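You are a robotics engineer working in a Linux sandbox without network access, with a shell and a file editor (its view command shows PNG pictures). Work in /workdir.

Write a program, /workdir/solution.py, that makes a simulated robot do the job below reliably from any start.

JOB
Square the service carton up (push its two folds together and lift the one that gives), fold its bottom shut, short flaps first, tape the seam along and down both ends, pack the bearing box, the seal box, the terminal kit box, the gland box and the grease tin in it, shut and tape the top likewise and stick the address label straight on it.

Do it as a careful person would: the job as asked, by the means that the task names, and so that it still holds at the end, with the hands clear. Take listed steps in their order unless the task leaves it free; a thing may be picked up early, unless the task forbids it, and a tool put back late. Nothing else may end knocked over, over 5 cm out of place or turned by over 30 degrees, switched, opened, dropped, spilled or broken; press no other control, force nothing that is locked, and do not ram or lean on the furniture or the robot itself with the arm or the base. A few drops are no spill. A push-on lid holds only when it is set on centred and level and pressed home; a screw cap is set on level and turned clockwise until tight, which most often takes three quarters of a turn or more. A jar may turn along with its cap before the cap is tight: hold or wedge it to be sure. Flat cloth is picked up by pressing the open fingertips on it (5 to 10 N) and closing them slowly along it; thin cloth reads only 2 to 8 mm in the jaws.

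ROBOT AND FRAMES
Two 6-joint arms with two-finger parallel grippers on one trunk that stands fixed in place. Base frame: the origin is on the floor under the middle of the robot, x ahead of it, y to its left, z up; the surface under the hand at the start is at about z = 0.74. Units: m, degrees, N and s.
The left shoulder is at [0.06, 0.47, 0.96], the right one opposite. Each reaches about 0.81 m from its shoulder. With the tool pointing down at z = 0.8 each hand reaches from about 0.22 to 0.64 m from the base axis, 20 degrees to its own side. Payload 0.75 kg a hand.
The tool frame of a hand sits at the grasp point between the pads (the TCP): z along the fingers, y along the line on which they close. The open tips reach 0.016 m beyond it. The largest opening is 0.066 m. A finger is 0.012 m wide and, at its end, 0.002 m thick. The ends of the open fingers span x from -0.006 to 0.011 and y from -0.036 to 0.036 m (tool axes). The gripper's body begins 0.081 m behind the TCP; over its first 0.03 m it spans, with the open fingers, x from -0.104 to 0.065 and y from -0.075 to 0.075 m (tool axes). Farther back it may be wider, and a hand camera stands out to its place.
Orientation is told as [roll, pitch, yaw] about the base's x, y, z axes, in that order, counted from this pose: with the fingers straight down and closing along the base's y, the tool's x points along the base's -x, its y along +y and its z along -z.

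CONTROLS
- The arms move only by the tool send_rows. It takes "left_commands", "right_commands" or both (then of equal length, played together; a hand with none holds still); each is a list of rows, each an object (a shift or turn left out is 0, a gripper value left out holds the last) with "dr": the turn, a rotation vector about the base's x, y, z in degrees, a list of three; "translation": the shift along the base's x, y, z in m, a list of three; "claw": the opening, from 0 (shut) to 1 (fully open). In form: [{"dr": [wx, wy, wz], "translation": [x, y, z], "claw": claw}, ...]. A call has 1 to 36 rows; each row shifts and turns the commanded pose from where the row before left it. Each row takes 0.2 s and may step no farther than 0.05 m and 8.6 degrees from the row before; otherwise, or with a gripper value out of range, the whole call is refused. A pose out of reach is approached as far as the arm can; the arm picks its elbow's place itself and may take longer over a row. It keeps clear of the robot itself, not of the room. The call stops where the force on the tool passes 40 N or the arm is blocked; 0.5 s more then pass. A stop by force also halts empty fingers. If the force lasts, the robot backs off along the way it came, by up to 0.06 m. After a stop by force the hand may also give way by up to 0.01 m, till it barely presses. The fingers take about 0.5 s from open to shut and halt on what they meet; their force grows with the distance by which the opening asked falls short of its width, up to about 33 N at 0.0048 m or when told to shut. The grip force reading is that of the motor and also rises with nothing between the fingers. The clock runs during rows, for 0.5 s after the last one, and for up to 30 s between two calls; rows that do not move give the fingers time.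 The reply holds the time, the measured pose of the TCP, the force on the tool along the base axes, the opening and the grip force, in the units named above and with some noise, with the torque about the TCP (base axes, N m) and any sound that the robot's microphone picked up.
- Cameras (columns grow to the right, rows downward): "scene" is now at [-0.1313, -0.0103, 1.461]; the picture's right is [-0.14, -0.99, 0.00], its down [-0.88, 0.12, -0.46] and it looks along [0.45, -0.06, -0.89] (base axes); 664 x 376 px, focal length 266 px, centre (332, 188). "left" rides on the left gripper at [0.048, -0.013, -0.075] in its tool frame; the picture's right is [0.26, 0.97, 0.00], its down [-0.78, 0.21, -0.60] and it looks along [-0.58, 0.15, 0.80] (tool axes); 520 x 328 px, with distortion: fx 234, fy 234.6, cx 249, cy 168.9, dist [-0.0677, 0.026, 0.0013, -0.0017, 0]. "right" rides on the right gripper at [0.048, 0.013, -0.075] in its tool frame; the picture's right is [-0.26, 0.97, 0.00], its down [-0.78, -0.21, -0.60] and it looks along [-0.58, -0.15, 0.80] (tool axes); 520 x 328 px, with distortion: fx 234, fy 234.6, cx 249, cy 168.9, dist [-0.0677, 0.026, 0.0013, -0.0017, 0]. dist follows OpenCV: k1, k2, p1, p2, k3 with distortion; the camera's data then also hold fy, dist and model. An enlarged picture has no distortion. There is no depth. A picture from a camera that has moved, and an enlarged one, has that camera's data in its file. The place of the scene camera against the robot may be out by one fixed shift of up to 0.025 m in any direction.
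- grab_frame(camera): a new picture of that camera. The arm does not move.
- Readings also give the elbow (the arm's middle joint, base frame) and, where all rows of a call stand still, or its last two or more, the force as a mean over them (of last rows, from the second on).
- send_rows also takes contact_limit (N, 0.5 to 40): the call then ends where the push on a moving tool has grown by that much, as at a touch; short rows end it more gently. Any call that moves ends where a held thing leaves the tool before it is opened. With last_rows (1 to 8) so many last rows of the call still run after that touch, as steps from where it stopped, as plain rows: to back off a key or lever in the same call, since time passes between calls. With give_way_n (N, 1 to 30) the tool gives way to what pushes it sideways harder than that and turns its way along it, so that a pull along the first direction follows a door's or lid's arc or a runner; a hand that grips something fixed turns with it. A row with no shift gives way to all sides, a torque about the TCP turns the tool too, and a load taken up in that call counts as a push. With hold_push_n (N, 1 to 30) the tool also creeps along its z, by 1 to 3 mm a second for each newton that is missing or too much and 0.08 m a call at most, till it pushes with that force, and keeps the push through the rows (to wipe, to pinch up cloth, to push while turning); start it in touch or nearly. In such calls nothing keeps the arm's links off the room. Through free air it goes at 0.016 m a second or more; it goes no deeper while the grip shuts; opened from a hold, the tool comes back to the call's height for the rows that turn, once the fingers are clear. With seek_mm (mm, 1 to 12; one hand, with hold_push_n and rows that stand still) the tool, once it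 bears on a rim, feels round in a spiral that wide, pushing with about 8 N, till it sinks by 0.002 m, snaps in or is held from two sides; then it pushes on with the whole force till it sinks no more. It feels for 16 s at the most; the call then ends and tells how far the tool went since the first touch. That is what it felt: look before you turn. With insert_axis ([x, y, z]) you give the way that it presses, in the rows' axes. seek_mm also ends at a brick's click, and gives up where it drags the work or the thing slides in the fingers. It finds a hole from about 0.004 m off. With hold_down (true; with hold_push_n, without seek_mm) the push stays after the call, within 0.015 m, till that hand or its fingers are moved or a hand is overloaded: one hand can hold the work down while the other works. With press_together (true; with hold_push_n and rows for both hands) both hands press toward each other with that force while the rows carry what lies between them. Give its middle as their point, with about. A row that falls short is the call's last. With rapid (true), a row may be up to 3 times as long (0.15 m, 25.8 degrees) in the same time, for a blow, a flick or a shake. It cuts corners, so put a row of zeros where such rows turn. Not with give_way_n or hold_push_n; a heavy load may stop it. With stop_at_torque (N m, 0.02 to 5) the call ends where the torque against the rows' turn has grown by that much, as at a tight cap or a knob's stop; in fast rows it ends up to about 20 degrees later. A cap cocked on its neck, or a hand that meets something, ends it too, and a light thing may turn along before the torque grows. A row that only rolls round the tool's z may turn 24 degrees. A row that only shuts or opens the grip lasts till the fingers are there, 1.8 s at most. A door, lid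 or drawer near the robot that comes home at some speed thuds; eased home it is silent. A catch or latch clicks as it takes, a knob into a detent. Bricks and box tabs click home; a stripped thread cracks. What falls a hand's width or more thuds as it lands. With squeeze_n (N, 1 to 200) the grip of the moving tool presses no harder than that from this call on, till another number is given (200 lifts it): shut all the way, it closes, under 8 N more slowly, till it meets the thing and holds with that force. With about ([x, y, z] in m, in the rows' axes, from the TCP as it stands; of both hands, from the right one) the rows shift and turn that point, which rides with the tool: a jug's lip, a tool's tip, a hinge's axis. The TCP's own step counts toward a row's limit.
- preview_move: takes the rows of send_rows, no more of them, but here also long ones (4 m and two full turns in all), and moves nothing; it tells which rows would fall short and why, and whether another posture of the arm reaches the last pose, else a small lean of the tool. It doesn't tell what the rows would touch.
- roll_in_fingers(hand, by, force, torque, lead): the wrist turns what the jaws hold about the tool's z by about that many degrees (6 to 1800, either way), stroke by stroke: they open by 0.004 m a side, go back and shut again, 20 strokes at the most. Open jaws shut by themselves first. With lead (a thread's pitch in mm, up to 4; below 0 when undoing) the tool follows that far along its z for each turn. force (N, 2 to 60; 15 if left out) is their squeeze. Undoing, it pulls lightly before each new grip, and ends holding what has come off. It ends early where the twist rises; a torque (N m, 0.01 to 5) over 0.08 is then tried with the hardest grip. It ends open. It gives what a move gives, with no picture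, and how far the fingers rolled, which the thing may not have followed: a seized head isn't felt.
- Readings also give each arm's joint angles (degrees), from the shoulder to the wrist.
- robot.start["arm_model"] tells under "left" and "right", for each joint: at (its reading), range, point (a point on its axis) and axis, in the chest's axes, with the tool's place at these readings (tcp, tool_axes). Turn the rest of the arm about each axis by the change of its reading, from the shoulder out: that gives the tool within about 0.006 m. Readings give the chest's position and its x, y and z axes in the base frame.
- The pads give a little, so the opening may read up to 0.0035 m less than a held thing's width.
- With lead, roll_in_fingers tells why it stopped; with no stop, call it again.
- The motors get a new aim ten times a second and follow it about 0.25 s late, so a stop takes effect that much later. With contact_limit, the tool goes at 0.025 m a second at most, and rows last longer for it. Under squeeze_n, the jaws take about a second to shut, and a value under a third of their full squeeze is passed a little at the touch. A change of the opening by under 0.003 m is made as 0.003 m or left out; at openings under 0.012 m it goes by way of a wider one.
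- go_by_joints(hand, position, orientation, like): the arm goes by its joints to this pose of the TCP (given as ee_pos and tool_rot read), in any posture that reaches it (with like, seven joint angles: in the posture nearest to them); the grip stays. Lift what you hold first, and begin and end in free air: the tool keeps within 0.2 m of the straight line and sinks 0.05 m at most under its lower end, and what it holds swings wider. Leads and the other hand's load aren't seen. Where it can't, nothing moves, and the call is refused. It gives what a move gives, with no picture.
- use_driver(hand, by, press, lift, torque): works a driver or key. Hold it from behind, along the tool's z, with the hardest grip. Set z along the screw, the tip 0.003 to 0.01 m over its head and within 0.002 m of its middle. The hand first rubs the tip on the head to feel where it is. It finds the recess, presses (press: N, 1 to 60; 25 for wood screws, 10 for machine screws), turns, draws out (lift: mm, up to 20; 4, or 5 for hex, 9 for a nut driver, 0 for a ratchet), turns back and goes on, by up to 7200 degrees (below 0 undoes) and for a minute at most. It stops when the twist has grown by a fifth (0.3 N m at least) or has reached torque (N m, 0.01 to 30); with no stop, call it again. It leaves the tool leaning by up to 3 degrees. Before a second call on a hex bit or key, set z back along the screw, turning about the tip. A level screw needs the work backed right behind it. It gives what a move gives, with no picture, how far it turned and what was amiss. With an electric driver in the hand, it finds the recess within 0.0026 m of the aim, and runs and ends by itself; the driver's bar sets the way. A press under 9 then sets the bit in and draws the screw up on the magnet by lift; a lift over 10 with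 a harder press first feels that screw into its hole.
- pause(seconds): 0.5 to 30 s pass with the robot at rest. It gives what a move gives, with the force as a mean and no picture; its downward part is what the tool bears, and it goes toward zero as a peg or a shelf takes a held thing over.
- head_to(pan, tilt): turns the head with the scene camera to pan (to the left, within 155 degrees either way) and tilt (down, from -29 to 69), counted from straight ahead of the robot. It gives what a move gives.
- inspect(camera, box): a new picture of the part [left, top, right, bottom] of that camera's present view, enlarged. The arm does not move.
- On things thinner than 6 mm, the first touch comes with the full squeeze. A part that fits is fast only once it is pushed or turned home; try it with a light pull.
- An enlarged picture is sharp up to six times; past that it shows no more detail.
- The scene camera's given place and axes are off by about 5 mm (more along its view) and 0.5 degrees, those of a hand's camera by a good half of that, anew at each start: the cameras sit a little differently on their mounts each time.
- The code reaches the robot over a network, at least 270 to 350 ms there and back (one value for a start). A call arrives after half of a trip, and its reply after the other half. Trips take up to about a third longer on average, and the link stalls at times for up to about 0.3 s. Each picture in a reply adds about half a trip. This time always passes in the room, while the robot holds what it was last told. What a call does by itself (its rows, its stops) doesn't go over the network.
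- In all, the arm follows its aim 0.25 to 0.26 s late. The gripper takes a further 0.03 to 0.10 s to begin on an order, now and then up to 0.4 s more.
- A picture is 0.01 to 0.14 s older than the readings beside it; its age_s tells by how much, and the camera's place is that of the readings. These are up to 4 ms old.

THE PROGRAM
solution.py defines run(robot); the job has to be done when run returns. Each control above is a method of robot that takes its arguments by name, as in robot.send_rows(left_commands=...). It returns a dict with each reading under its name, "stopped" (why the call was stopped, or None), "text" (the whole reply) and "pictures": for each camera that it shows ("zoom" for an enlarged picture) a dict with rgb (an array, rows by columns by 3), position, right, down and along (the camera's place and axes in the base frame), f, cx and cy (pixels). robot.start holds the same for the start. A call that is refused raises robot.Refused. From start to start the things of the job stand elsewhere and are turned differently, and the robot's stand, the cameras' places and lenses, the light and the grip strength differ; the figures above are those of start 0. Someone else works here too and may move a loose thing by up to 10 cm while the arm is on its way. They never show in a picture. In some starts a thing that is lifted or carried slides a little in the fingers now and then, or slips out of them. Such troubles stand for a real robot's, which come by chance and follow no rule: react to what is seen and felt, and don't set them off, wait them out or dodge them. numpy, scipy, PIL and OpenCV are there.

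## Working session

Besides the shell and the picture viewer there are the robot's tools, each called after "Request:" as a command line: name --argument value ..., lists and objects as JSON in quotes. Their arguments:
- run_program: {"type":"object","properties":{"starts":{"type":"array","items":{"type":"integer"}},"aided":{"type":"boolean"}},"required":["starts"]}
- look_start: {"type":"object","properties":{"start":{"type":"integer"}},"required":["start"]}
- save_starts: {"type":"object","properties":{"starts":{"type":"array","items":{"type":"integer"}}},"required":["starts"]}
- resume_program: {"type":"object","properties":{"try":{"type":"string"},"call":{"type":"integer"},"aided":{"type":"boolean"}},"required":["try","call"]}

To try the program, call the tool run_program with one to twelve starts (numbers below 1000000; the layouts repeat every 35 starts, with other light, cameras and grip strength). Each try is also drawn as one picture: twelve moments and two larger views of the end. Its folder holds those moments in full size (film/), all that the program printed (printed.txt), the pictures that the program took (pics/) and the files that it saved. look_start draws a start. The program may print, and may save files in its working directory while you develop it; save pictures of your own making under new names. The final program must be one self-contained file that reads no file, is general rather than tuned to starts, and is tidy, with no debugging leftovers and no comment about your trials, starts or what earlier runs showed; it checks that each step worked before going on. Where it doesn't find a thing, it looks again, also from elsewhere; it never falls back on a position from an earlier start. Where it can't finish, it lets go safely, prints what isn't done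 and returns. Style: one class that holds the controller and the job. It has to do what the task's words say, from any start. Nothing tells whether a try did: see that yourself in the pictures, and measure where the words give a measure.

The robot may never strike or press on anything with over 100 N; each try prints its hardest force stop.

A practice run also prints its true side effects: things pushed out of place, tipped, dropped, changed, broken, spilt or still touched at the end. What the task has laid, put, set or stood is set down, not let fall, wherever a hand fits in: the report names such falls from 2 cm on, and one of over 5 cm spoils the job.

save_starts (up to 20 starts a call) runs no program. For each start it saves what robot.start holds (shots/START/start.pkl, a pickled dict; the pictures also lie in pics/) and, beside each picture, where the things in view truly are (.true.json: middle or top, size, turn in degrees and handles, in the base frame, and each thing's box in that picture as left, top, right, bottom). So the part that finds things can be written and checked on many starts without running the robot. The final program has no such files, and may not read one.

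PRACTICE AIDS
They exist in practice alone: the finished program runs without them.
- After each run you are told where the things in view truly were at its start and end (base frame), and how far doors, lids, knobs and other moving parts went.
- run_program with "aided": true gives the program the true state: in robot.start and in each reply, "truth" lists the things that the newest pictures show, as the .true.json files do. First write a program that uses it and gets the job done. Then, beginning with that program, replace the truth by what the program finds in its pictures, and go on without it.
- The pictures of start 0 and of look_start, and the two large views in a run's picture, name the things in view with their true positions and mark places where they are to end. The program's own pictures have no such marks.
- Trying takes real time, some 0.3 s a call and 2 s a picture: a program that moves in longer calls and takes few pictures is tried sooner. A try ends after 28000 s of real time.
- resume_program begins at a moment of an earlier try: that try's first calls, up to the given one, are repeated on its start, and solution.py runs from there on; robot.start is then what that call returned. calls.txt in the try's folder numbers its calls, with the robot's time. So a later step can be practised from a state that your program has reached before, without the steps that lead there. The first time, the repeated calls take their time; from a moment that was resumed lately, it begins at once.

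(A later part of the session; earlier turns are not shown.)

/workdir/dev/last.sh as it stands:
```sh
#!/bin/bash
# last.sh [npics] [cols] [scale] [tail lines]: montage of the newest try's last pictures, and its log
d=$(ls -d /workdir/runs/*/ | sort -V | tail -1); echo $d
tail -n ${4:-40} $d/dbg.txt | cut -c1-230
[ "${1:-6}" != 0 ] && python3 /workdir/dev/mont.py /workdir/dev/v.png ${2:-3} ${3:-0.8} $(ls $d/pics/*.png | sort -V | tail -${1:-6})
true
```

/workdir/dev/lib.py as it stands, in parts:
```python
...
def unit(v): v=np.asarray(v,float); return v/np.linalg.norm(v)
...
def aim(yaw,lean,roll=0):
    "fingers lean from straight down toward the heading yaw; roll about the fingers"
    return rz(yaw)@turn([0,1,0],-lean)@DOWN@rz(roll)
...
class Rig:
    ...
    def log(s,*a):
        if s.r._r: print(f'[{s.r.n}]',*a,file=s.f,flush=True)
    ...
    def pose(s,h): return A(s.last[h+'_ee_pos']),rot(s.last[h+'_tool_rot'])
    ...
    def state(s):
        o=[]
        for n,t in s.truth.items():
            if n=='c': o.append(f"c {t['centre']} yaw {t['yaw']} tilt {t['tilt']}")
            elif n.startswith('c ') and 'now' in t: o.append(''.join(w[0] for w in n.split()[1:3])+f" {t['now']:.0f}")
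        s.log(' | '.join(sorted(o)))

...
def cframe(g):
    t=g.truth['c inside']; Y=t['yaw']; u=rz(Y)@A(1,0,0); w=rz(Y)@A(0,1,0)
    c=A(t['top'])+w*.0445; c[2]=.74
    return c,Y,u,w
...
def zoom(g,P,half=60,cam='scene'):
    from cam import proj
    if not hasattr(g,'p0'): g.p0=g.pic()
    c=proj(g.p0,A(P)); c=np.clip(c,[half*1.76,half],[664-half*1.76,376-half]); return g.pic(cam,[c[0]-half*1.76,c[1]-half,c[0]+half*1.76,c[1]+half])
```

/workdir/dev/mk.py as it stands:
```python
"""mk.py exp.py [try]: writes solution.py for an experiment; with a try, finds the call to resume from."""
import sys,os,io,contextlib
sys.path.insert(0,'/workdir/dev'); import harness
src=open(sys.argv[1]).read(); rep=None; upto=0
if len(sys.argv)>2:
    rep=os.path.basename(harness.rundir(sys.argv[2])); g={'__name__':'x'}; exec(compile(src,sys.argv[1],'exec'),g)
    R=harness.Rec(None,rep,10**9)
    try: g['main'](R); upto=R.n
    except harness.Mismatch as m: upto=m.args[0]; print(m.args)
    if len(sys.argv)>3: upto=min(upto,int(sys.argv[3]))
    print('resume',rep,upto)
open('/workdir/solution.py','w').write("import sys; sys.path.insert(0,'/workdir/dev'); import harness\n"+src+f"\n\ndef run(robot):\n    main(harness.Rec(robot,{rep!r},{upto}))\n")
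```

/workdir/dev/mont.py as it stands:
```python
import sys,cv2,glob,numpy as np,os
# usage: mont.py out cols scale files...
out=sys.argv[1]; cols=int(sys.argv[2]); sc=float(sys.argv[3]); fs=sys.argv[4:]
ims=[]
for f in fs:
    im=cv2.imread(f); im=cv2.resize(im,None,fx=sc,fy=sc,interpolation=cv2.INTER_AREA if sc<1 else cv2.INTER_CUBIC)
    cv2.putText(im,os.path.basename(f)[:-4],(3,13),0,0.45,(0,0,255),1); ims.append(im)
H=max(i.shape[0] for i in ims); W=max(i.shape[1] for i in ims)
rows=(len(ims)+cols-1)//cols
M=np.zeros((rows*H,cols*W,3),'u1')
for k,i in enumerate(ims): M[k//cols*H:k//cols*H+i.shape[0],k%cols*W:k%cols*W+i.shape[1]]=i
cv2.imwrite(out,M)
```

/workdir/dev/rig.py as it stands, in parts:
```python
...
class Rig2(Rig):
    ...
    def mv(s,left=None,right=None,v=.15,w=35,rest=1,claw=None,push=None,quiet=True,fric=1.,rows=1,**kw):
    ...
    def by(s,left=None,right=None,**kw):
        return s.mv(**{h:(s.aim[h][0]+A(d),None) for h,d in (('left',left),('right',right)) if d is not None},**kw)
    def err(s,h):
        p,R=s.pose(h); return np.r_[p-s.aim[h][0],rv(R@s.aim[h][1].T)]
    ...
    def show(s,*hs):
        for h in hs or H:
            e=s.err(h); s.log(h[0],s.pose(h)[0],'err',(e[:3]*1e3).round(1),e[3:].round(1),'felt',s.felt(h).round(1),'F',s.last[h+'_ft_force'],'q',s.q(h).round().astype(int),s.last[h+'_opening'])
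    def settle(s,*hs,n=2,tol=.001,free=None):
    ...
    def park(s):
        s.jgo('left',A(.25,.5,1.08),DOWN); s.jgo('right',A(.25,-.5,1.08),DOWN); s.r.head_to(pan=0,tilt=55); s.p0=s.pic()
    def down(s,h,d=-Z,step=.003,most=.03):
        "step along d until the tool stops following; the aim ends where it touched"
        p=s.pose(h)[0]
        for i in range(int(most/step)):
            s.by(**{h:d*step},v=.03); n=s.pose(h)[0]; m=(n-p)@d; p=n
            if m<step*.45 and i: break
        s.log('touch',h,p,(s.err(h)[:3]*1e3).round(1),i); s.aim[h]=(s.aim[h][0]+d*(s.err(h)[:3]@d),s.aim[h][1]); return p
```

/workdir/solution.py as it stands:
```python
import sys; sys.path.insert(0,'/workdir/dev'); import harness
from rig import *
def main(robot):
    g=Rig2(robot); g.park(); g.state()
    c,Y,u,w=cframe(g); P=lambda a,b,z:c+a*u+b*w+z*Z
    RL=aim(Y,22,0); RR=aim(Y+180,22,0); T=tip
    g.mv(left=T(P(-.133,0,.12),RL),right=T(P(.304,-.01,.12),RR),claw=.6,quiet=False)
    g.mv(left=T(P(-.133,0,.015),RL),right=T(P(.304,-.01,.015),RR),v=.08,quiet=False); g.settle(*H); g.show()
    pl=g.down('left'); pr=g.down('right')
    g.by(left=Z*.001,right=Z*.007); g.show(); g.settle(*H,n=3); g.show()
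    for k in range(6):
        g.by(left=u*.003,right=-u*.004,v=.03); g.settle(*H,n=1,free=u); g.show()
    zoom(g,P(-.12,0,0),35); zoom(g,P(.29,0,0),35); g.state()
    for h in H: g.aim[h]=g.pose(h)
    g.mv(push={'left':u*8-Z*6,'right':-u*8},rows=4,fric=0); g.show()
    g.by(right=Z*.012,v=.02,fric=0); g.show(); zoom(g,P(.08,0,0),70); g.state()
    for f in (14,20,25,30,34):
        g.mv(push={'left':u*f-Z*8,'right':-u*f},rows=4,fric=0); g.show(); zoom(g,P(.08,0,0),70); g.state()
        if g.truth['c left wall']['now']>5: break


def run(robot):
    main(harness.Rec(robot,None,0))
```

```bash
cd /workdir; dev/last.sh 6 3 0.8 60
```

```text
/workdir/runs/018_start21/
[4] bb 0 | bw 178 | c [0.44, 0.035, 0.742] yaw -90.0 tilt 0 | fb 0 | ft 0 | lb 0 | lt 0 | lw 2
[5] l [0.4393 0.175  0.874 ] err [-0.2  1.  -0.8] [ 0.3  0.3 -0. ] felt [ 0.9 -1.  -0.1] F [-8.8, 5.1, 0.5] q [ 30  25  95  24  52 -74] 0.04
[5] r [ 0.429  -0.2747  0.873 ] err [-0.5  0.3 -1.8] [-0.  -0.1 -0.1] felt [-1.7 -1.3  2.6] F [-8.2, -3.3, -0.4] q [ 18  16 109  27  51 -88] 0.04
[6] l [0.4386 0.1745 0.7698] err [-0.9  0.5 -0. ] [ 0.   0.2 -0.2] felt [ 0.8 -0.7 -0.9] F [-0.7, 1.2, 3.7] q [ 30  36  98  32  38 -84] 0.04
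[6] r [ 0.4266 -0.2751  0.7671] err [-2.9 -0.1 -2.7] [-0.1  0.4  0.1] felt [-0.1 -0.6  2.3] F [-4.8, -2.1, 3.5] q [  18   30  112   36   37 -101] 0.04
[8] l [0.4412 0.1742 0.7701] err [1.7 0.2 0.3] [-0.1 -0.1  0.1] felt [-0.4 -0.1 -0.2] F [6.8, -3.4, -4.3] q [ 30  36  98  32  38 -84] 0.04
[8] r [ 0.4295 -0.2751  0.7705] err [-0.  -0.1  0.7] [ 0.1 -0.2 -0.2] felt [-0.6 -0.3 -0.1] F [8.7, 3.1, -4.9] q [  18   30  112   36   37 -101] 0.04
[11] touch left [0.44   0.1748 0.7626] [0.5 0.8 1.8] 2
[15] touch right [ 0.4294 -0.2752  0.761 ] [-0.1 -0.2  3.2] 3
[16] l [0.4393 0.175  0.7623] err [-0.2  1.  -1.3] [-0.   0.4  0.2] felt [ 0.4 -0.7 -0.2] F [2.4, -2.2, -6.9] q [ 30  37  98  32  38 -84] 0.04
[16] r [ 0.4304 -0.275   0.7687] err [ 0.9 -0.   0.7] [ 0.1 -0.4 -0.1] felt [-1.  -0.5  0.2] F [6.5, 2.7, -7.8] q [  18   30  112   37   36 -102] 0.04
[19] l [0.4378 0.1748 0.7626] err [-1.7  0.8 -1. ] [0.2 0.5 0.1] felt [ 1.1 -0.9 -0.3] F [1.3, -2.1, 2.4] q [ 30  37  98  32  38 -84] 0.04
[19] r [ 0.4301 -0.2742  0.7686] err [0.6 0.8 0.6] [ 0.1 -0.2  0.2] felt [-0.2 -0.3 -0.4] F [-1.5, -1.0, 2.8] q [  18   30  111   36   37 -102] 0.04
[21] l [0.4394 0.1723 0.7638] err [-0.1  1.3  0.2] [0.1 0.2 0. ] felt [ 0.9 -1.3 -1.1] F [-6.0, 3.7, 2.7] q [ 30  37  98  32  38 -84] 0.04
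[21] r [ 0.4296 -0.2694  0.768 ] err [0.1 1.6 0. ] [-0.2 -0.3  0.1] felt [-1.1 -1.4  2.1] F [1.7, 0.5, 1.8] q [  19   30  111   36   36 -100] 0.04
[23] l [0.4394 0.1682 0.7641] err [-0.1  0.2  0.5] [0.1 0.1 0.1] felt [ 0.6 -0.6 -0.7] F [-7.5, 4.0, 2.5] q [ 31  38  97  31  38 -83] 0.04
[23] r [ 0.4297 -0.2655  0.7685] err [0.2 1.5 0.5] [-0.2 -0.3  0.1] felt [-0.7 -1.1  1.4] F [0.5, 0.2, 2.8] q [  20   30  111   36   36 -100] 0.04
[24] l [0.4395 0.1656 0.7632] err [ 0.   0.6 -0.4] [0.1 0.1 0.2] felt [ 0.1 -0.2  0.2] F [-8.0, 5.3, 2.9] q [ 31  38  97  31  38 -82] 0.04
[24] r [ 0.4289 -0.2634  0.768 ] err [-0.6 -0.4  0. ] [-0.2 -0.1  0.1] felt [-0.   0.   0.7] F [-4.2, -2.2, 4.0] q [ 20  31 111  36  36 -99] 0.04
[26] l [0.4384 0.1625 0.762 ] err [-1.1  0.5 -1.6] [0.2 0.3 0.1] felt [ 0.2 -0.1  0.9] F [8.5, -5.0, -4.0] q [ 32  38  97  31  38 -82] 0.04
[26] r [ 0.4296 -0.2594  0.768 ] err [ 0.1 -0.4  0. ] [-0.1 -0.1 -0. ] felt [-0.2  0.   0.5] F [-5.6, -2.6, 3.8] q [ 20  31 110  36  36 -99] 0.04
[28] l [0.44   0.1597 0.7642] err [0.5 0.7 0.6] [-0.  -0.   0.1] felt [ 0.3 -0.6 -0.7] F [4.2, -2.3, -3.9] q [ 32  38  96  31  38 -82] 0.04
[28] r [ 0.4298 -0.2558  0.7682] err [ 0.3 -0.8  0.2] [-0.1 -0.1 -0.2] felt [-0.3  0.2  0.3] F [-7.2, -3.6, 3.2] q [ 21  31 110  36  36 -98] 0.04
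[30] l [0.4407 0.1567 0.7647] err [1.2 0.7 1.1] [ 0.  -0.   0.3] felt [ 0.3 -0.8 -1. ] F [-7.2, 6.5, 5.3] q [ 32  38  96  31  38 -81] 0.0398
[30] r [ 0.4299 -0.2515  0.7681] err [ 0.4 -0.5  0.1] [-0.1 -0.1 -0.1] felt [-0.3  0.1  0.4] F [-4.7, -3.2, 3.5] q [ 21  31 110  36  36 -97] 0.04
[32] bb 0 | bt 0 | bw 178 | c [0.439, 0.048, 0.742] yaw -90.0 tilt 0 | fb 0 | ft 0 | lb 0 | lt 0 | lw 2 | rb -0
[33] l [0.4406 0.1551 0.7643] err [-0.1 -1.6 -0.4] [-0.1  0.3  0.7] felt [-0.5 -7.  -5.3] F [2.1, 4.9, 4.5] q [ 32  38  95  31  38 -80] 0.0402
[33] r [ 0.4305 -0.2502  0.7691] err [0.6 1.3 1. ] [ 0.3  0.3 -0.9] felt [-0.2  7.5 -1.1] F [-3.9, -8.8, 0.1] q [ 21  31 109  36  36 -96] 0.04
[34] l [0.4346 0.1474 0.7647] err [-6.1 -9.3  0. ] [-0.2  0.2 -0.5] felt [ 0.2 -3.7 -4.1] F [-0.5, 2.8, 3.8] q [ 33  38  95  31  38 -80] 0.0402
[34] r [ 0.4218 -0.2344  0.7776] err [-8.1 17.1 -2.5] [0.7 0.4 1.5] felt [-1.7 -2.   5.8] F [2.1, 1.3, -7.4] q [ 24  30 109  36  38 -96] 0.04
[35] bb 0 | bt 0 | bw 178 | c [0.433, 0.043, 0.742] yaw -90.0 tilt 0 | fb 0 | ft 0 | lb 0 | lt 0 | lw 2 | rb -0
[36] l [0.42   0.129  0.7653] err [-20.7 -27.7   0.6] [-0.9  0.4 -2.9] felt [ 2.  -1.7 -4.1] F [-1.8, 1.4, 4.1] q [ 36  39  95  32  38 -81] 0.04
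[36] r [ 0.416  -0.2236  0.7798] err [-13.9  27.9  -0.3] [1.3 0.6 2.4] felt [-0.6 -1.   5.2] F [4.2, 1.7, -5.3] q [ 25  30 109  36  38 -96] 0.04
[37] bb 0 | bt 0 | bw 178 | c [0.432, 0.04, 0.742] yaw -90.0 tilt 0 | fb 0 | ft 0 | lb 0 | lt 0 | lw 2 | rb -0
[38] l [0.4137 0.1162 0.7677] err [-27.  -40.5   3. ] [-1.8  0.1 -3.9] felt [ 1.5 -1.1 -2.8] F [-1.3, 1.5, 2.7] q [ 37  39  95  33  38 -81] 0.04
[38] r [ 0.4099 -0.2113  0.7816] err [-20.   40.2   1.5] [1.8 0.5 3.6] felt [-0.3 -1.5  6.7] F [0.1, 0.0, -5.4] q [ 27  30 109  37  38 -96] 0.04
[39] bb 0 | bt 0 | bw 178 | c [0.432, 0.04, 0.742] yaw -90.0 tilt 0 | fb 0 | ft 0 | lb 0 | lt 0 | lw 2 | rb -0
[40] l [0.4036 0.1036 0.7686] err [-37.1 -53.1   3.9] [-2.1  0.3 -4.9] felt [ 3.1 -0.5 -0.8] F [-2.1, 2.7, 1.4] q [ 39  39  95  34  37 -81] 0.04
[40] r [ 0.4049 -0.1999  0.7845] err [-25.   51.6   4.4] [2.2 0.7 4.6] felt [ 1.9 -0.8  5.7] F [1.3, -0.1, -5.8] q [ 28  30 108  38  38 -95] 0.04
[41] bb 0 | bt 0 | bw 178 | c [0.432, 0.04, 0.742] yaw -90.0 tilt 0 | fb 0 | ft 0 | lb 0 | lt 0 | lw 2 | rb -0
[42] l [0.3988 0.0938 0.7708] err [-41.9 -62.9   6.1] [-2.6 -0.1 -5.6] felt [ 3.2 -0.6  0.3] F [-4.4, 3.2, -0.5] q [ 40  39  94  34  37 -81] 0.04
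[42] r [ 0.4008 -0.1904  0.7871] err [-29.1  61.1   7. ] [2.7 0.5 5.7] felt [ 2.6 -0.3  5.6] F [1.3, 0.5, -6.1] q [ 29  30 108  38  38 -96] 0.04
[43] bb 0 | bt 0 | bw 178 | c [0.432, 0.04, 0.742] yaw -90.0 tilt 0 | fb 0 | ft 0 | lb 0 | lt 0 | lw 2 | rb -0
[44] l [0.3929 0.0842 0.7725] err [-47.8 -72.5   7.8] [-3.2 -0.2 -6.2] felt [3.4 0.6 1.6] F [1.9, -0.9, 0.4] q [ 42  39  94  35  37 -81] 0.04
[44] r [ 0.3959 -0.1818  0.7887] err [-34.   69.7   8.6] [3.2 0.5 6.4] felt [ 3.2 -0.9  6.2] F [2.5, 2.6, -5.6] q [ 30  30 108  39  38 -96] 0.04
[45] bb 0 | bt 0 | bw 178 | c [0.432, 0.04, 0.742] yaw -90.0 tilt 0 | fb 0 | ft 0 | lb 0 | lt 0 | lw 2 | rb -0
```

```bash
cd /workdir; python3 dev/mont.py dev/v.png 2 1.0 $(ls runs/018_start21/pics/*zoom.png | head -4)
```

```text
(no output)
```

View /workdir/dev/v.png

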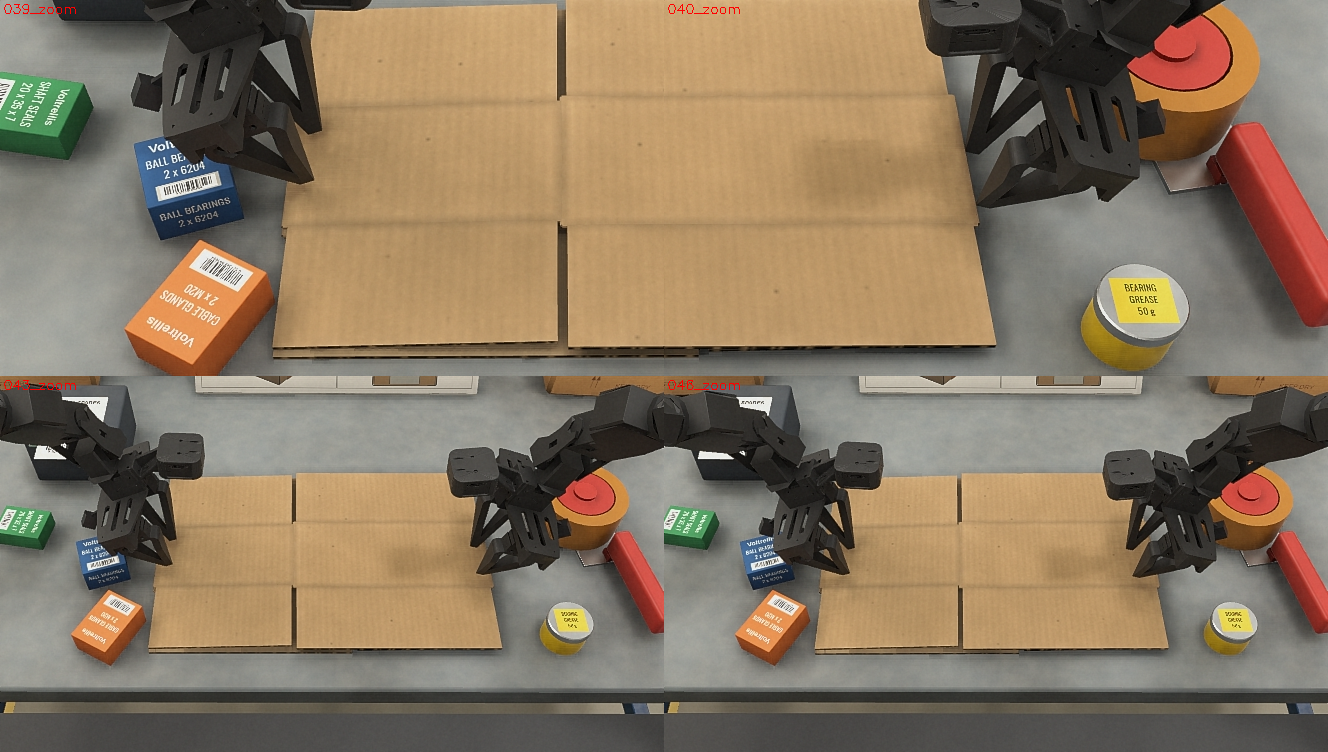

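```bash
cd /workdir; python3 - <<'E'
s=open('dev/rig.py').read()
a=s.index('    def down(')
s=s[:a]+'''    def down(s,*hs,d=-Z,step=.005,most=.04,lag=.0035):
        "step along d until the tool lags; the aim ends where it touched"
        hs=list(hs); out={}
        for i in range(int(most/step)):
            s.by(**{h:d*step for h in hs},v=.03)
            for h in list(hs):
                e=s.err(h)[:3]
                if -e@d>lag:
                    s.log('touch',h,s.pose(h)[0],(e*1e3).round(1),i); out[h]=(s.aim[h][0]+d*(e@d),s.aim[h][1]); hs.remove(h)
            if not hs: break
        s.mv(**out,fric=0); return out
'''
open('dev/rig.py','w').write(s)
E
cat > dev/e5.py <<'E'
from rig import *
def main(robot):
    g=Rig2(robot); g.park(); g.state()
    c,Y,u,w=cframe(g); P=lambda a,b,z:c+a*u+b*w+z*Z
    RL=aim(Y,22,0); RR=aim(Y+180,22,0); T=tip
    g.mv(left=T(P(-.133,0,.12),RL),right=T(P(.304,-.01,.12),RR),claw=.3)
    g.mv(left=T(P(-.133,0,.008),RL),right=T(P(.304,-.01,.008),RR),v=.08,quiet=False)
    g.down(*H)
    g.by(left=-Z*.003,right=Z*.007); g.settle('right'); g.show()
    for k in range(9):
        g.by(right=-u*.004,v=.03); g.settle('right',n=1,free=u); g.show('right')
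        if g.err('right')[:3]@u>.005: break
    zoom(g,P(-.12,0,0),35); zoom(g,P(.29,0,0),35); g.state()
    for h in H: g.aim[h]=g.pose(h)
    g.mv(push={'left':u*8-Z*8,'right':-u*8},rows=4,fric=0); g.show()
    g.by(right=Z*.012,v=.02,fric=0); g.show(); zoom(g,P(.08,0,0),70); g.state()
    for f in (14,20,25,30,34):
        g.mv(push={'left':u*f-Z*10,'right':-u*f},rows=4,fric=0); g.show(); zoom(g,P(.08,0,0),70); g.state()
        if g.truth['c left wall']['now']>5 or g.err('right')[1]>.015: break
E
python3 dev/mk.py dev/e5.py
```

```text
(no output)
```

Request:
run_program --starts '[21]' --aided true

```text
start 21: the program ran to its end; ended at 47 s after 33 calls; force stops 0; side effects: sp carton left is still touched; picture: runs/019_start21/film.png
truly, at the start (base frame, m): service carton middle [0.44, 0.035, 0.742], turned -90.0 degrees; bearing box middle [0.418, 0.226, 0.757], turned -71.0 degrees; service carton inside top [0.395, 0.035, 0.828], turned -90.0 degrees; seal box middle [0.474, 0.336, 0.752], turned 170.0 degrees; terminal kit box middle [0.316, 0.41, 0.758], turned 76.0 degrees; gland box middle [0.322, 0.205, 0.756], turned 61.0 degrees; grease tin middle [0.32, -0.32, 0.758], turned -90.0 degrees; address label middle [0.59, 0.28, 0.815], turned -90.0 degrees; service carton front bottom flap middle [0.346, 0.035, 0.742], turned to 0.0 degrees (shut 90.0, open 0.0); service carton left bottom flap middle [0.35, 0.07, 0.749], turned to 0.0 degrees (shut 90.0, open 0.0); service carton back bottom flap middle [0.346, -0.135, 0.752], turned to 0.0 degrees (shut 90.0, open 0.0); service carton left wall middle [0.44, 0.07, 0.749], turned to 2.0 degrees (shut 90.0, open 0.0); service carton back wall middle [0.44, -0.135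, 0.752], turned to 178.0 degrees (shut 90.0, open 0.0); label feeder middle [0.616, 0.28, 0.777], turned -90.0 degrees; service carton left top flap middle [0.53, 0.07, 0.749], turned to 0.0 degrees (shut 90.0, open 0.0); service carton front top flap middle [0.534, 0.035, 0.742], turned to 0.0 degrees (shut 90.0, open 0.0)
truly, at the end (base frame, m): service carton middle [0.442, 0.04, 0.742], turned -91.0 degrees; bearing box middle [0.418, 0.227, 0.757], turned -71.0 degrees; service carton inside top [0.397, 0.04, 0.828], turned -91.0 degrees; seal box middle [0.474, 0.336, 0.752], turned 170.0 degrees; terminal kit box middle [0.316, 0.41, 0.758], turned 76.0 degrees; gland box middle [0.322, 0.205, 0.756], turned 61.0 degrees; grease tin middle [0.32, -0.32, 0.758], turned -90.0 degrees; address label middle [0.59, 0.28, 0.815], turned -90.0 degrees; service carton right wall middle [0.439, -0.166, 0.745], turned to 2.0 degrees (shut 90.0, open 0.0); service carton right bottom flap middle [0.349, -0.164, 0.745], turned to -0.0 degrees (shut 90.0, open 0.0); service carton left wall middle [0.442, 0.075, 0.749], turned to 2.0 degrees (shut 90.0, open 0.0); service carton back wall middle [0.439, -0.13, 0.752], turned to 178.0 degrees (shut 90.0, open 0.0); service carton back bottom flap middle [0.345, -0.129, 0.752], turned to 0.0 degrees (shut 90.0, open 0.0); service carton left bottom flap middle [0.352, 0.076, 0.749], turned to 0.0 degrees (shut 90.0, open 0.0); service carton left top flap middle [0.532, 0.073, 0.749], turned to 0.0 degrees (shut 90.0, open 0.0); service carton right top flap middle [0.529, -0.167, 0.745], turned to -0.0 degrees (shut 90.0, open 0.0)
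truly, parts that move: service carton front bottom flap turns from 90 (shut) to 0 (open) degrees: 0 at the start, 0 to 0 on the way, 0 at the end; service carton left bottom flap turns from 90 (shut) to 0 (open) degrees: 0 at the start, 0 to 0 on the way, 0 at the end; service carton back bottom flap turns from 90 (shut) to 0 (open) degrees: 0 at the start, 0 to 0 on the way, 0 at the end; service carton left wall turns from 90 (shut) to 0 (open) degrees: 2 at the start, 2 to 2 on the way, 2 at the end; service carton back wall turns from 90 (shut) to 0 (open) degrees: 178 at the start, 178 to 178 on the way, 178 at the end; service carton left top flap turns from 90 (shut) to 0 (open) degrees: 0 at the start, 0 to 0 on the way, 0 at the end; service carton front top flap turns from 90 (shut) to 0 (open) degrees: 0 at the start, 0 to 0.1 on the way, 0.1 at the end; service carton back top flap turns from 90 (shut) to 0 (open) degrees: 0 at the start, 0 to 0 on the way, 0 at the end
```

```bash
cd /workdir; dev/last.sh 6 3 0.8 60
```

```text
/workdir/runs/019_start21/
[4] bb 0 | bw 178 | c [0.44, 0.035, 0.742] yaw -90.0 tilt 0 | fb 0 | ft 0 | lb 0 | lt 0 | lw 2
[6] l [0.4372 0.1754 0.7615] err [-2.3  1.4 -1.3] [ 0.1  0.6 -0.2] felt [ 1.6 -1.4 -1. ] F [-6.1, 3.6, 5.0] q [ 30  37  98  32  38 -85] 0.0198
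[6] r [ 0.4281 -0.274   0.761 ] err [-1.4  1.  -1.8] [0.1 0.3 0.3] felt [ 0.  -0.7  1. ] F [-4.1, -2.1, 4.4] q [  18   31  111   37   36 -102] 0.0195
[8] touch right [ 0.4299 -0.2741  0.7605] [0.4 0.9 7.7] 1
[9] touch left [0.4409 0.1725 0.7558] [ 1.4 -1.5  8. ] 2
[13] l [0.4403 0.1725 0.7561] err [ 0.8 -1.5  3.3] [-0.3 -0.   0.3] felt [ 0.9 -0.5 -2.8] F [-0.9, 3.6, 11.8] q [ 30  38  98  33  37 -85] 0.019
[13] r [ 0.4291 -0.2758  0.7677] err [-0.4 -0.8  0.2] [-0.1 -0.   0.3] felt [ 0.8  0.8 -0.7] F [-5.0, -2.1, 2.4] q [  18   30  111   36   37 -101] 0.0195
[15] r [ 0.429  -0.2713  0.7677] err [-0.5 -0.3  0.2] [-0.1 -0.2  0.1] felt [-0.3 -0.1  0.5] F [2.0, 1.1, 3.3] q [  19   30  111   36   36 -101] 0.0195
[17] r [ 0.4309 -0.267   0.7676] err [ 1.4 -0.   0.1] [ 0.  -0.4  0.3] felt [-0.9 -0.4  0.6] F [-7.5, -2.3, 3.3] q [  19   31  111   36   36 -100] 0.0195
[19] r [ 0.43   -0.2629  0.7664] err [ 0.5  0.1 -1.1] [-0.  -0.  -0.3] felt [-1.1 -0.8  1.7] F [8.0, 2.0, -5.4] q [ 20  31 110  36  36 -99] 0.0195
[21] r [ 0.4291 -0.2586  0.7663] err [-0.4  0.4 -1.2] [ 0.  -0.2  0. ] felt [-1.5 -1.3  2.3] F [7.9, 2.8, -6.1] q [ 20  31 110  36  36 -99] 0.0195
[22] r [ 0.4287 -0.2544  0.7674] err [-0.8  0.6 -0.1] [-0.  -0.1 -0.2] felt [-0.9 -1.   1.2] F [-7.1, -3.3, 2.1] q [ 21  31 110  36  36 -98] 0.0195
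[24] r [ 0.4296 -0.2542  0.7674] err [ 0.1 -3.2 -0.1] [-0.3 -0.1 -0.4] felt [-0.2  1.2  0.5] F [-2.4, -3.6, 3.4] q [ 21  31 110  36  36 -97] 0.0195
[26] r [ 0.4313 -0.253   0.7674] err [ 1.8 -6.  -0.1] [-0.4 -0.2 -0.6] felt [-0.1  2.7 -0.1] F [4.6, -2.1, -3.5] q [ 21  31 109  35  36 -97] 0.0195
[28] bb 0 | bt 0 | bw 178 | c [0.44, 0.046, 0.742] yaw -90.0 tilt 0 | fb 0 | ft 0 | lb 0 | lt 0 | lw 2 | rb -0
[29] l [0.4427 0.174  0.7563] err [-0.1  0.1 -0.1] [0.1 0.1 0.1] felt [ 0.3 -8.3 -8.1] F [-6.6, 11.2, 9.9] q [ 30  38  98  33  36 -85] 0.0198
[29] r [ 0.4312 -0.2525  0.7677] err [-0.1  0.5  0.3] [ 0.2  0.2 -0.4] felt [-0.   7.8 -0.6] F [2.4, -7.5, -1.1] q [ 21  31 109  36  36 -96] 0.0195
[30] l [0.4415 0.1714 0.7562] err [-1.3 -2.5 -0.2] [-0.   0.1 -0.1] felt [ 0.1 -7.  -7.4] F [-5.8, 7.9, 7.8] q [ 30  38  98  33  36 -85] 0.0198
[30] r [ 0.42   -0.2332  0.7762] err [-11.3  19.8  -3.2] [0.6 0.4 1.8] felt [-1.9 -4.   7.9] F [3.3, 2.1, -6.2] q [ 24  30 109  35  37 -95] 0.0195
[31] bb 0 | bt 0 | bw 178 | c [0.442, 0.044, 0.742] yaw -91.0 tilt 0 | fb 0 | ft 0 | lb 0 | lt 0 | lw 2 | rb -0
[32] l [0.4406 0.1679 0.7562] err [-2.2 -6.  -0.2] [-0.3  0.3  0.3] felt [ -0.6 -10.9  -8.6] F [1.7, 10.9, 10.6] q [ 31  39  98  34  36 -85] 0.0198
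[32] r [ 0.4154 -0.2237  0.7798] err [-15.9  29.3   0.4] [1.1 0.6 2.6] felt [ 0.1 -1.4  5.4] F [-0.4, -0.1, -7.5] q [ 25  30 109  36  38 -95] 0.0195
[33] bb 0 | bt 0 | bw 178 | c [0.442, 0.04, 0.742] yaw -91.0 tilt 0 | fb 0 | ft 0 | lb 0 | lt 0 | lw 2 | rb -0
```

```bash
cd /workdir; cat > dev/e5.py <<'E'
from rig import *
def main(robot):
    g=Rig2(robot); g.park(); g.state()
    c,Y,u,w=cframe(g); P=lambda a,b,z:c+a*u+b*w+z*Z
    RL=aim(Y,22,0); RR=aim(Y+180,22,0); T=tip
    g.mv(left=T(P(-.133,0,.12),RL),right=T(P(.304,-.01,.12),RR),claw=.3)
    g.mv(left=T(P(-.133,0,.008),RL),right=T(P(.304,-.01,.008),RR),v=.08,quiet=False)
    g.down(*H)
    g.by(left=-Z*.003,right=Z*.003); g.settle('right'); g.show()
    for k in range(9):
        g.by(right=-u*.004,v=.03); g.settle('right',n=1,free=u)
        if g.err('right')[:3]@u>.005: break
    g.show()
    for h in H: g.aim[h]=g.pose(h)
    def look(): g.show(); zoom(g,P(.2,0,0),40); g.state(); return g.truth['c back wall']['now']<175 or g.err('right')[1]>.015
    g.mv(push={'left':u*15-Z*10,'right':-u*15},rows=4,fric=0); look()
    for f,dz in ((15,.005),(15,.005),(20,.005),(25,0),(30,0),(34,0),(34,.01)):
        g.mv(right=(g.aim['right'][0]+Z*dz,None),push={'left':u*f-Z*10,'right':-u*f},rows=4)
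        if look(): break
E
python3 dev/mk.py dev/e5.py 019
```

```text
(10, 'send_rows', 'send_rows')
resume 019_start21 10
```

Request:
resume_program --try "019_start21" --call 10 --aided true

```text
start 21: the program ran to its end; ended at 47 s after 22 calls; force stops 0; side effects: sp carton right is still touched; sp carton back is still touched; sp carton left is still touched; picture: runs/020_start21/film.png
truly, at the start (base frame, m): service carton middle [0.44, 0.035, 0.742], turned -90.0 degrees; bearing box middle [0.418, 0.226, 0.757], turned -71.0 degrees; service carton inside top [0.395, 0.035, 0.828], turned -90.0 degrees; seal box middle [0.474, 0.336, 0.752], turned 170.0 degrees; terminal kit box middle [0.316, 0.41, 0.758], turned 76.0 degrees; gland box middle [0.322, 0.205, 0.756], turned 61.0 degrees; grease tin middle [0.32, -0.32, 0.758], turned -90.0 degrees; address label middle [0.59, 0.28, 0.815], turned -90.0 degrees; service carton front bottom flap middle [0.346, 0.035, 0.742], turned to 0.0 degrees (shut 90.0, open 0.0); service carton left bottom flap middle [0.35, 0.07, 0.749], turned to 0.0 degrees (shut 90.0, open 0.0); service carton back bottom flap middle [0.346, -0.135, 0.752], turned to 0.0 degrees (shut 90.0, open 0.0); service carton left wall middle [0.44, 0.07, 0.749], turned to 2.0 degrees (shut 90.0, open 0.0); service carton back wall middle [0.44, -0.135, 0.752], turned to 178.0 degrees (shut 90.0, open 0.0); label feeder middle [0.616, 0.28, 0.777], turned -90.0 degrees; service carton left top flap middle [0.53, 0.07, 0.749], turned to 0.0 degrees (shut 90.0, open 0.0); service carton front top flap middle [0.534, 0.035, 0.742], turned to 0.0 degrees (shut 90.0, open 0.0)
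truly, at the end (base frame, m): service carton middle [0.44, 0.046, 0.742], turned -91.0 degrees; bearing box middle [0.418, 0.226, 0.757], turned -71.0 degrees; service carton inside top [0.395, 0.046, 0.828], turned -91.0 degrees; seal box middle [0.474, 0.336, 0.752], turned 170.0 degrees; terminal kit box middle [0.316, 0.41, 0.758], turned 76.0 degrees; gland box middle [0.322, 0.205, 0.756], turned 61.0 degrees; grease tin middle [0.32, -0.32, 0.758], turned -90.0 degrees; address label middle [0.59, 0.28, 0.815], turned -90.0 degrees; service carton left wall middle [0.441, 0.081, 0.755], turned to 6.2 degrees (shut 90.0, open 0.0); service carton right wall middle [0.437, -0.159, 0.751], turned to 6.2 degrees (shut 90.0, open 0.0); service carton right bottom flap middle [0.347, -0.158, 0.751], turned to -0.0 degrees (shut 90.0, open 0.0); service carton left top flap middle [0.531, 0.08, 0.755], turned to 0.0 degrees (shut 90.0, open 0.0); service carton back wall middle [0.438, -0.123, 0.764], turned to 173.8 degrees (shut 90.0, open 0.0); service carton left bottom flap middle [0.351, 0.083, 0.755], turned to 0.0 degrees (shut 90.0, open 0.0); service carton right top flap middle [0.527, -0.16, 0.751], turned to -0.0 degrees (shut 90.0, open 0.0); red tape gun middle [0.464, -0.386, 0.769], turned 10.0 degrees
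truly, parts that move: service carton front bottom flap turns from 90 (shut) to 0 (open) degrees: 0 at the start, 0 to 0 on the way, 0 at the end; service carton left bottom flap turns from 90 (shut) to 0 (open) degrees: 0 at the start, 0 to 0 on the way, 0 at the end; service carton back bottom flap turns from 90 (shut) to 0 (open) degrees: 0 at the start, 0 to 0 on the way, 0 at the end; service carton left wall turns from 90 (shut) to 0 (open) degrees: 2 at the start, 2 to 6.2 on the way, 6.2 at the end; service carton back wall turns from 90 (shut) to 0 (open) degrees: 178 at the start, 173.8 to 178 on the way, 173.8 at the end; service carton left top flap turns from 90 (shut) to 0 (open) degrees: 0 at the start, 0 to 0 on the way, 0 at the end; service carton front top flap turns from 90 (shut) to 0 (open) degrees: 0 at the start, 0 to 0 on the way, 0 at the end; service carton back top flap turns from 90 (shut) to 0 (open) degrees: 0 at the start, 0 to 0 on the way, 0 at the end
```

```bash
cd /workdir; dev/last.sh 6 3 0.8 30
```

```text
/workdir/runs/020_start21/
[4] bb 0 | bw 178 | c [0.44, 0.035, 0.742] yaw -90.0 tilt 0 | fb 0 | ft 0 | lb 0 | lt 0 | lw 2
[6] l [0.4372 0.1754 0.7615] err [-2.3  1.4 -1.3] [ 0.1  0.6 -0.2] felt [ 1.6 -1.4 -1. ] F [-6.1, 3.6, 5.0] q [ 30  37  98  32  38 -85] 0.0198
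[6] r [ 0.4281 -0.274   0.761 ] err [-1.4  1.  -1.8] [0.1 0.3 0.3] felt [ 0.  -0.7  1. ] F [-4.1, -2.1, 4.4] q [  18   31  111   37   36 -102] 0.0195
[8] touch right [ 0.4299 -0.2741  0.7605] [0.4 0.9 7.7] 1
[9] touch left [0.4409 0.1725 0.7558] [ 1.4 -1.5  8. ] 2
[13] l [0.44   0.1727 0.7561] err [ 0.5 -1.3  3.3] [-0.3 -0.   0.3] felt [ 0.9 -0.5 -2.8] F [-2.3, 3.9, 10.5] q [ 30  38  98  33  37 -85] 0.019
[13] r [ 0.4293 -0.2751  0.7635] err [-0.2 -0.1  0. ] [-0.1  0.2  0.4] felt [ 1.3  0.9 -1. ] F [0.2, -0.8, -4.5] q [  18   31  111   36   37 -102] 0.0195
[24] l [0.4421 0.1735 0.7562] err [ 2.6 -0.5  3.4] [-0.4 -0.5  0.4] felt [-0.7  0.2 -1.8] F [-1.4, 3.2, 7.5] q [ 30  38  98  33  36 -86] 0.02
[24] r [ 0.4318 -0.2532  0.7636] err [ 2.3 -6.2  0.1] [-0.4 -0.1 -0.7] felt [ 0.2  3.1 -0.6] F [7.0, -1.4, -5.1] q [ 21  32 109  36  36 -97] 0.0195
[25] l [0.4423 0.173  0.756 ] err [ 0.2 -0.5 -0.2] [0. 0. 0.] felt [ -0.1 -14.7  -9.7] F [2.7, 13.7, 10.1] q [ 30  38  98  33  36 -86] 0.0198
[25] r [ 0.4308 -0.2527  0.7641] err [-1.   0.5  0.5] [ 0.1  0.5 -0.5] felt [ 1.  15.4 -1.4] F [2.0, -15.2, -2.9] q [ 21  32 109  36  36 -96] 0.0195
[26] bb 0 | bt 0 | bw 178 | c [0.441, 0.046, 0.742] yaw -90.0 tilt 0 | fb 0 | ft 0 | lb 0 | lt 0 | lw 2 | rb -0
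[27] l [0.4435 0.1728 0.756 ] err [ 1.4 -0.7 -0.2] [-0.3 -0.3 -0.2] felt [ -1.2 -14.   -9.4] F [-2.6, 16.2, 16.0] q [ 30  38  98  34  36 -86] 0.0198
[27] r [ 0.4288 -0.2527  0.7665] err [-3.   0.5 -2.1] [ 0.2  1.1 -0.7] felt [ 1.4 15.2 -0.6] F [5.1, -14.3, -8.0] q [ 21  32 109  36  37 -96] 0.0195
[28] bb 0 | bt 0 | bw 178 | c [0.44, 0.046, 0.742] yaw -91.0 tilt 0 | fb 0 | ft 0 | lb 0 | lt 0 | lw 2 | rb -0
[29] l [0.4438 0.1729 0.756 ] err [ 1.7 -0.6 -0.2] [-0.3 -0.3 -0.2] felt [ -1.2 -14.1  -9.5] F [-1.3, 16.7, 16.1] q [ 30  38  98  34  36 -86] 0.0198
[29] r [ 0.4293 -0.2522  0.7719] err [-2.5  1.  -1.7] [ 0.3  1.  -0.7] felt [ 1.  14.9 -0.8] F [6.2, -13.1, -8.6] q [ 21  31 109  35  37 -95] 0.0195
[30] bb 0 | bt 0 | bw 176 | c [0.44, 0.046, 0.742] yaw -91.0 tilt 0 | fb 0 | ft 0 | lb 0 | lt 0 | lw 4 | rb -0
[31] l [0.4442 0.1727 0.7559] err [ 2.1 -0.8 -0.3] [-0.3 -0.4 -0.1] felt [ -1.6 -18.7  -9. ] F [-1.7, 21.8, 13.4] q [ 30  38  98  34  36 -86] 0.0198
[31] r [ 0.4296 -0.2519  0.7781] err [-2.2  1.3 -0.5] [ 0.3  0.9 -0.8] felt [ 1.2 20.  -1.5] F [6.0, -17.8, -6.3] q [ 21  30 109  34  38 -94] 0.0195
[32] bb 0 | bt 0 | bw 174 | c [0.44, 0.046, 0.742] yaw -91.0 tilt 0 | fb 0 | ft 0 | lb 0 | lt 0 | lw 6 | rb -0
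```

```bash
cd /workdir
cat > dev/e6.py <<'E'
from rig import *
def crack(g):
    g.park(); g.state()
    c,Y,u,w=cframe(g); P=lambda a,b,z:c+a*u+b*w+z*Z
    RL=aim(Y,22,0); RR=aim(Y+180,22,0); T=tip
    g.mv(left=T(P(-.133,0,.12),RL),right=T(P(.304,-.01,.12),RR),claw=.3)
    g.mv(left=T(P(-.133,0,.008),RL),right=T(P(.304,-.01,.008),RR),v=.08,quiet=False)
    g.down(*H)
    g.by(left=-Z*.003,right=Z*.003); g.settle('right'); g.show()
    for k in range(9):
        g.by(right=-u*.004,v=.03); g.settle('right',n=1,free=u)
        if g.err('right')[:3]@u>.005: break
    g.show()
    for h in H: g.aim[h]=g.pose(h)
    g.mv(push={'left':u*15-Z*10,'right':-u*15},rows=4,fric=0)
    return c,Y,u,w,P
def main(robot):
    g=Rig2(robot); c,Y,u,w,P=crack(g)
    def look(): g.show(); zoom(g,P(.05,0,.05),70); g.state()
    p0=g.aim['right'][0]; fold=lambda t:.17*(u*np.cos(np.radians(t))+Z*np.sin(np.radians(t)))
    for t,f in ((6,16),(12,14),(20,10),(30,7),(42,5),(55,4)):
        d=-unit(u*.24+fold(t))
        g.mv(right=(p0+fold(t)-fold(2),None),push={'left':u*f-Z*10,'right':d*f},rows=4,v=.04); look()
    g.mv(right=(g.aim['right'][0]+u*.02-Z*.012,None),push={'left':-Z*10,'right':Z*0},v=.02); look()
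    g.mv(right=(g.aim['right'][0]+u*.03-Z*.012,None),v=.02); look()
    g.mv(right=(g.aim['right'][0]+u*.04,None),v=.02); look(); robot.pause(seconds=10); look()
E
python3 dev/mk.py dev/e6.py 020
```

```text
(25, 'send_rows', 'inspect')
resume 020_start21 25
```

Request:
resume_program --try "020_start21" --call 25 --aided true

```text
start 21: the program ran to its end; ended at 75 s after 20 calls; force stops 0; side effects: none; picture: runs/021_start21/film.png
truly, at the start (base frame, m): service carton middle [0.44, 0.035, 0.742], turned -90.0 degrees; bearing box middle [0.418, 0.226, 0.757], turned -71.0 degrees; service carton inside top [0.395, 0.035, 0.828], turned -90.0 degrees; seal box middle [0.474, 0.336, 0.752], turned 170.0 degrees; terminal kit box middle [0.316, 0.41, 0.758], turned 76.0 degrees; gland box middle [0.322, 0.205, 0.756], turned 61.0 degrees; grease tin middle [0.32, -0.32, 0.758], turned -90.0 degrees; address label middle [0.59, 0.28, 0.815], turned -90.0 degrees; service carton front bottom flap middle [0.346, 0.035, 0.742], turned to 0.0 degrees (shut 90.0, open 0.0); service carton left bottom flap middle [0.35, 0.07, 0.749], turned to 0.0 degrees (shut 90.0, open 0.0); service carton back bottom flap middle [0.346, -0.135, 0.752], turned to 0.0 degrees (shut 90.0, open 0.0); service carton left wall middle [0.44, 0.07, 0.749], turned to 2.0 degrees (shut 90.0, open 0.0); service carton back wall middle [0.44, -0.135, 0.752], turned to 178.0 degrees (shut 90.0, open 0.0); label feeder middle [0.616, 0.28, 0.777], turned -90.0 degrees; service carton left top flap middle [0.53, 0.07, 0.749], turned to 0.0 degrees (shut 90.0, open 0.0); service carton front top flap middle [0.534, 0.035, 0.742], turned to 0.0 degrees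 (shut 90.0, open 0.0)
truly, at the end (base frame, m): service carton middle [0.442, 0.044, 0.742], turned -90.0 degrees; bearing box middle [0.418, 0.226, 0.757], turned -71.0 degrees; service carton inside top [0.397, 0.044, 0.828], turned -90.0 degrees; seal box middle [0.474, 0.336, 0.752], turned 170.0 degrees; terminal kit box middle [0.316, 0.41, 0.758], turned 76.0 degrees; gland box middle [0.322, 0.205, 0.756], turned 61.0 degrees; grease tin middle [0.32, -0.32, 0.758], turned -90.0 degrees; address label middle [0.59, 0.28, 0.815], turned -90.0 degrees; service carton left wall middle [0.442, 0.081, 0.762], turned to 11.2 degrees (shut 90.0, open 0.0); service carton left top flap middle [0.532, 0.081, 0.762], turned to 0.0 degrees (shut 90.0, open 0.0); service carton left bottom flap middle [0.352, 0.081, 0.762], turned to 0.0 degrees (shut 90.0, open 0.0); service carton right wall middle [0.441, -0.16, 0.758], turned to 11.2 degrees (shut 90.0, open 0.0); service carton front top flap middle [0.536, 0.044, 0.742], turned to 0.1 degrees (shut 90.0, open 0.0); red tape gun middle [0.464, -0.386, 0.769], turned 10.0 degrees; service carton front bottom flap middle [0.348, 0.044, 0.742], turned to 0.1 degrees (shut 90.0, open 0.0); service carton right bottom flap middle [0.352, -0.159, 0.758], turned to -0.0 degrees (shut 90.0, open 0.0)
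truly, parts that move: service carton front bottom flap turns from 90 (shut) to 0 (open) degrees: 0 at the start, 0 to 0.1 on the way, 0.1 at the end; service carton left bottom flap turns from 90 (shut) to 0 (open) degrees: 0 at the start, 0 to 0 on the way, 0 at the end; service carton back bottom flap turns from 90 (shut) to 0 (open) degrees: 0 at the start, 0 to 0 on the way, 0 at the end; service carton left wall turns from 90 (shut) to 0 (open) degrees: 2 at the start, 2 to 55.3 on the way, 11.2 at the end; service carton back wall turns from 90 (shut) to 0 (open) degrees: 178 at the start, 124.7 to 178 on the way, 168.8 at the end; service carton left top flap turns from 90 (shut) to 0 (open) degrees: 0 at the start, 0 to 0 on the way, 0 at the end; service carton front top flap turns from 90 (shut) to 0 (open) degrees: 0 at the start, 0 to 0.1 on the way, 0.1 at the end; service carton right wall turns from 90 (shut) to 0 (open) degrees: 2 at the start, 2 to 55.3 on the way, 11.2 at the end
```

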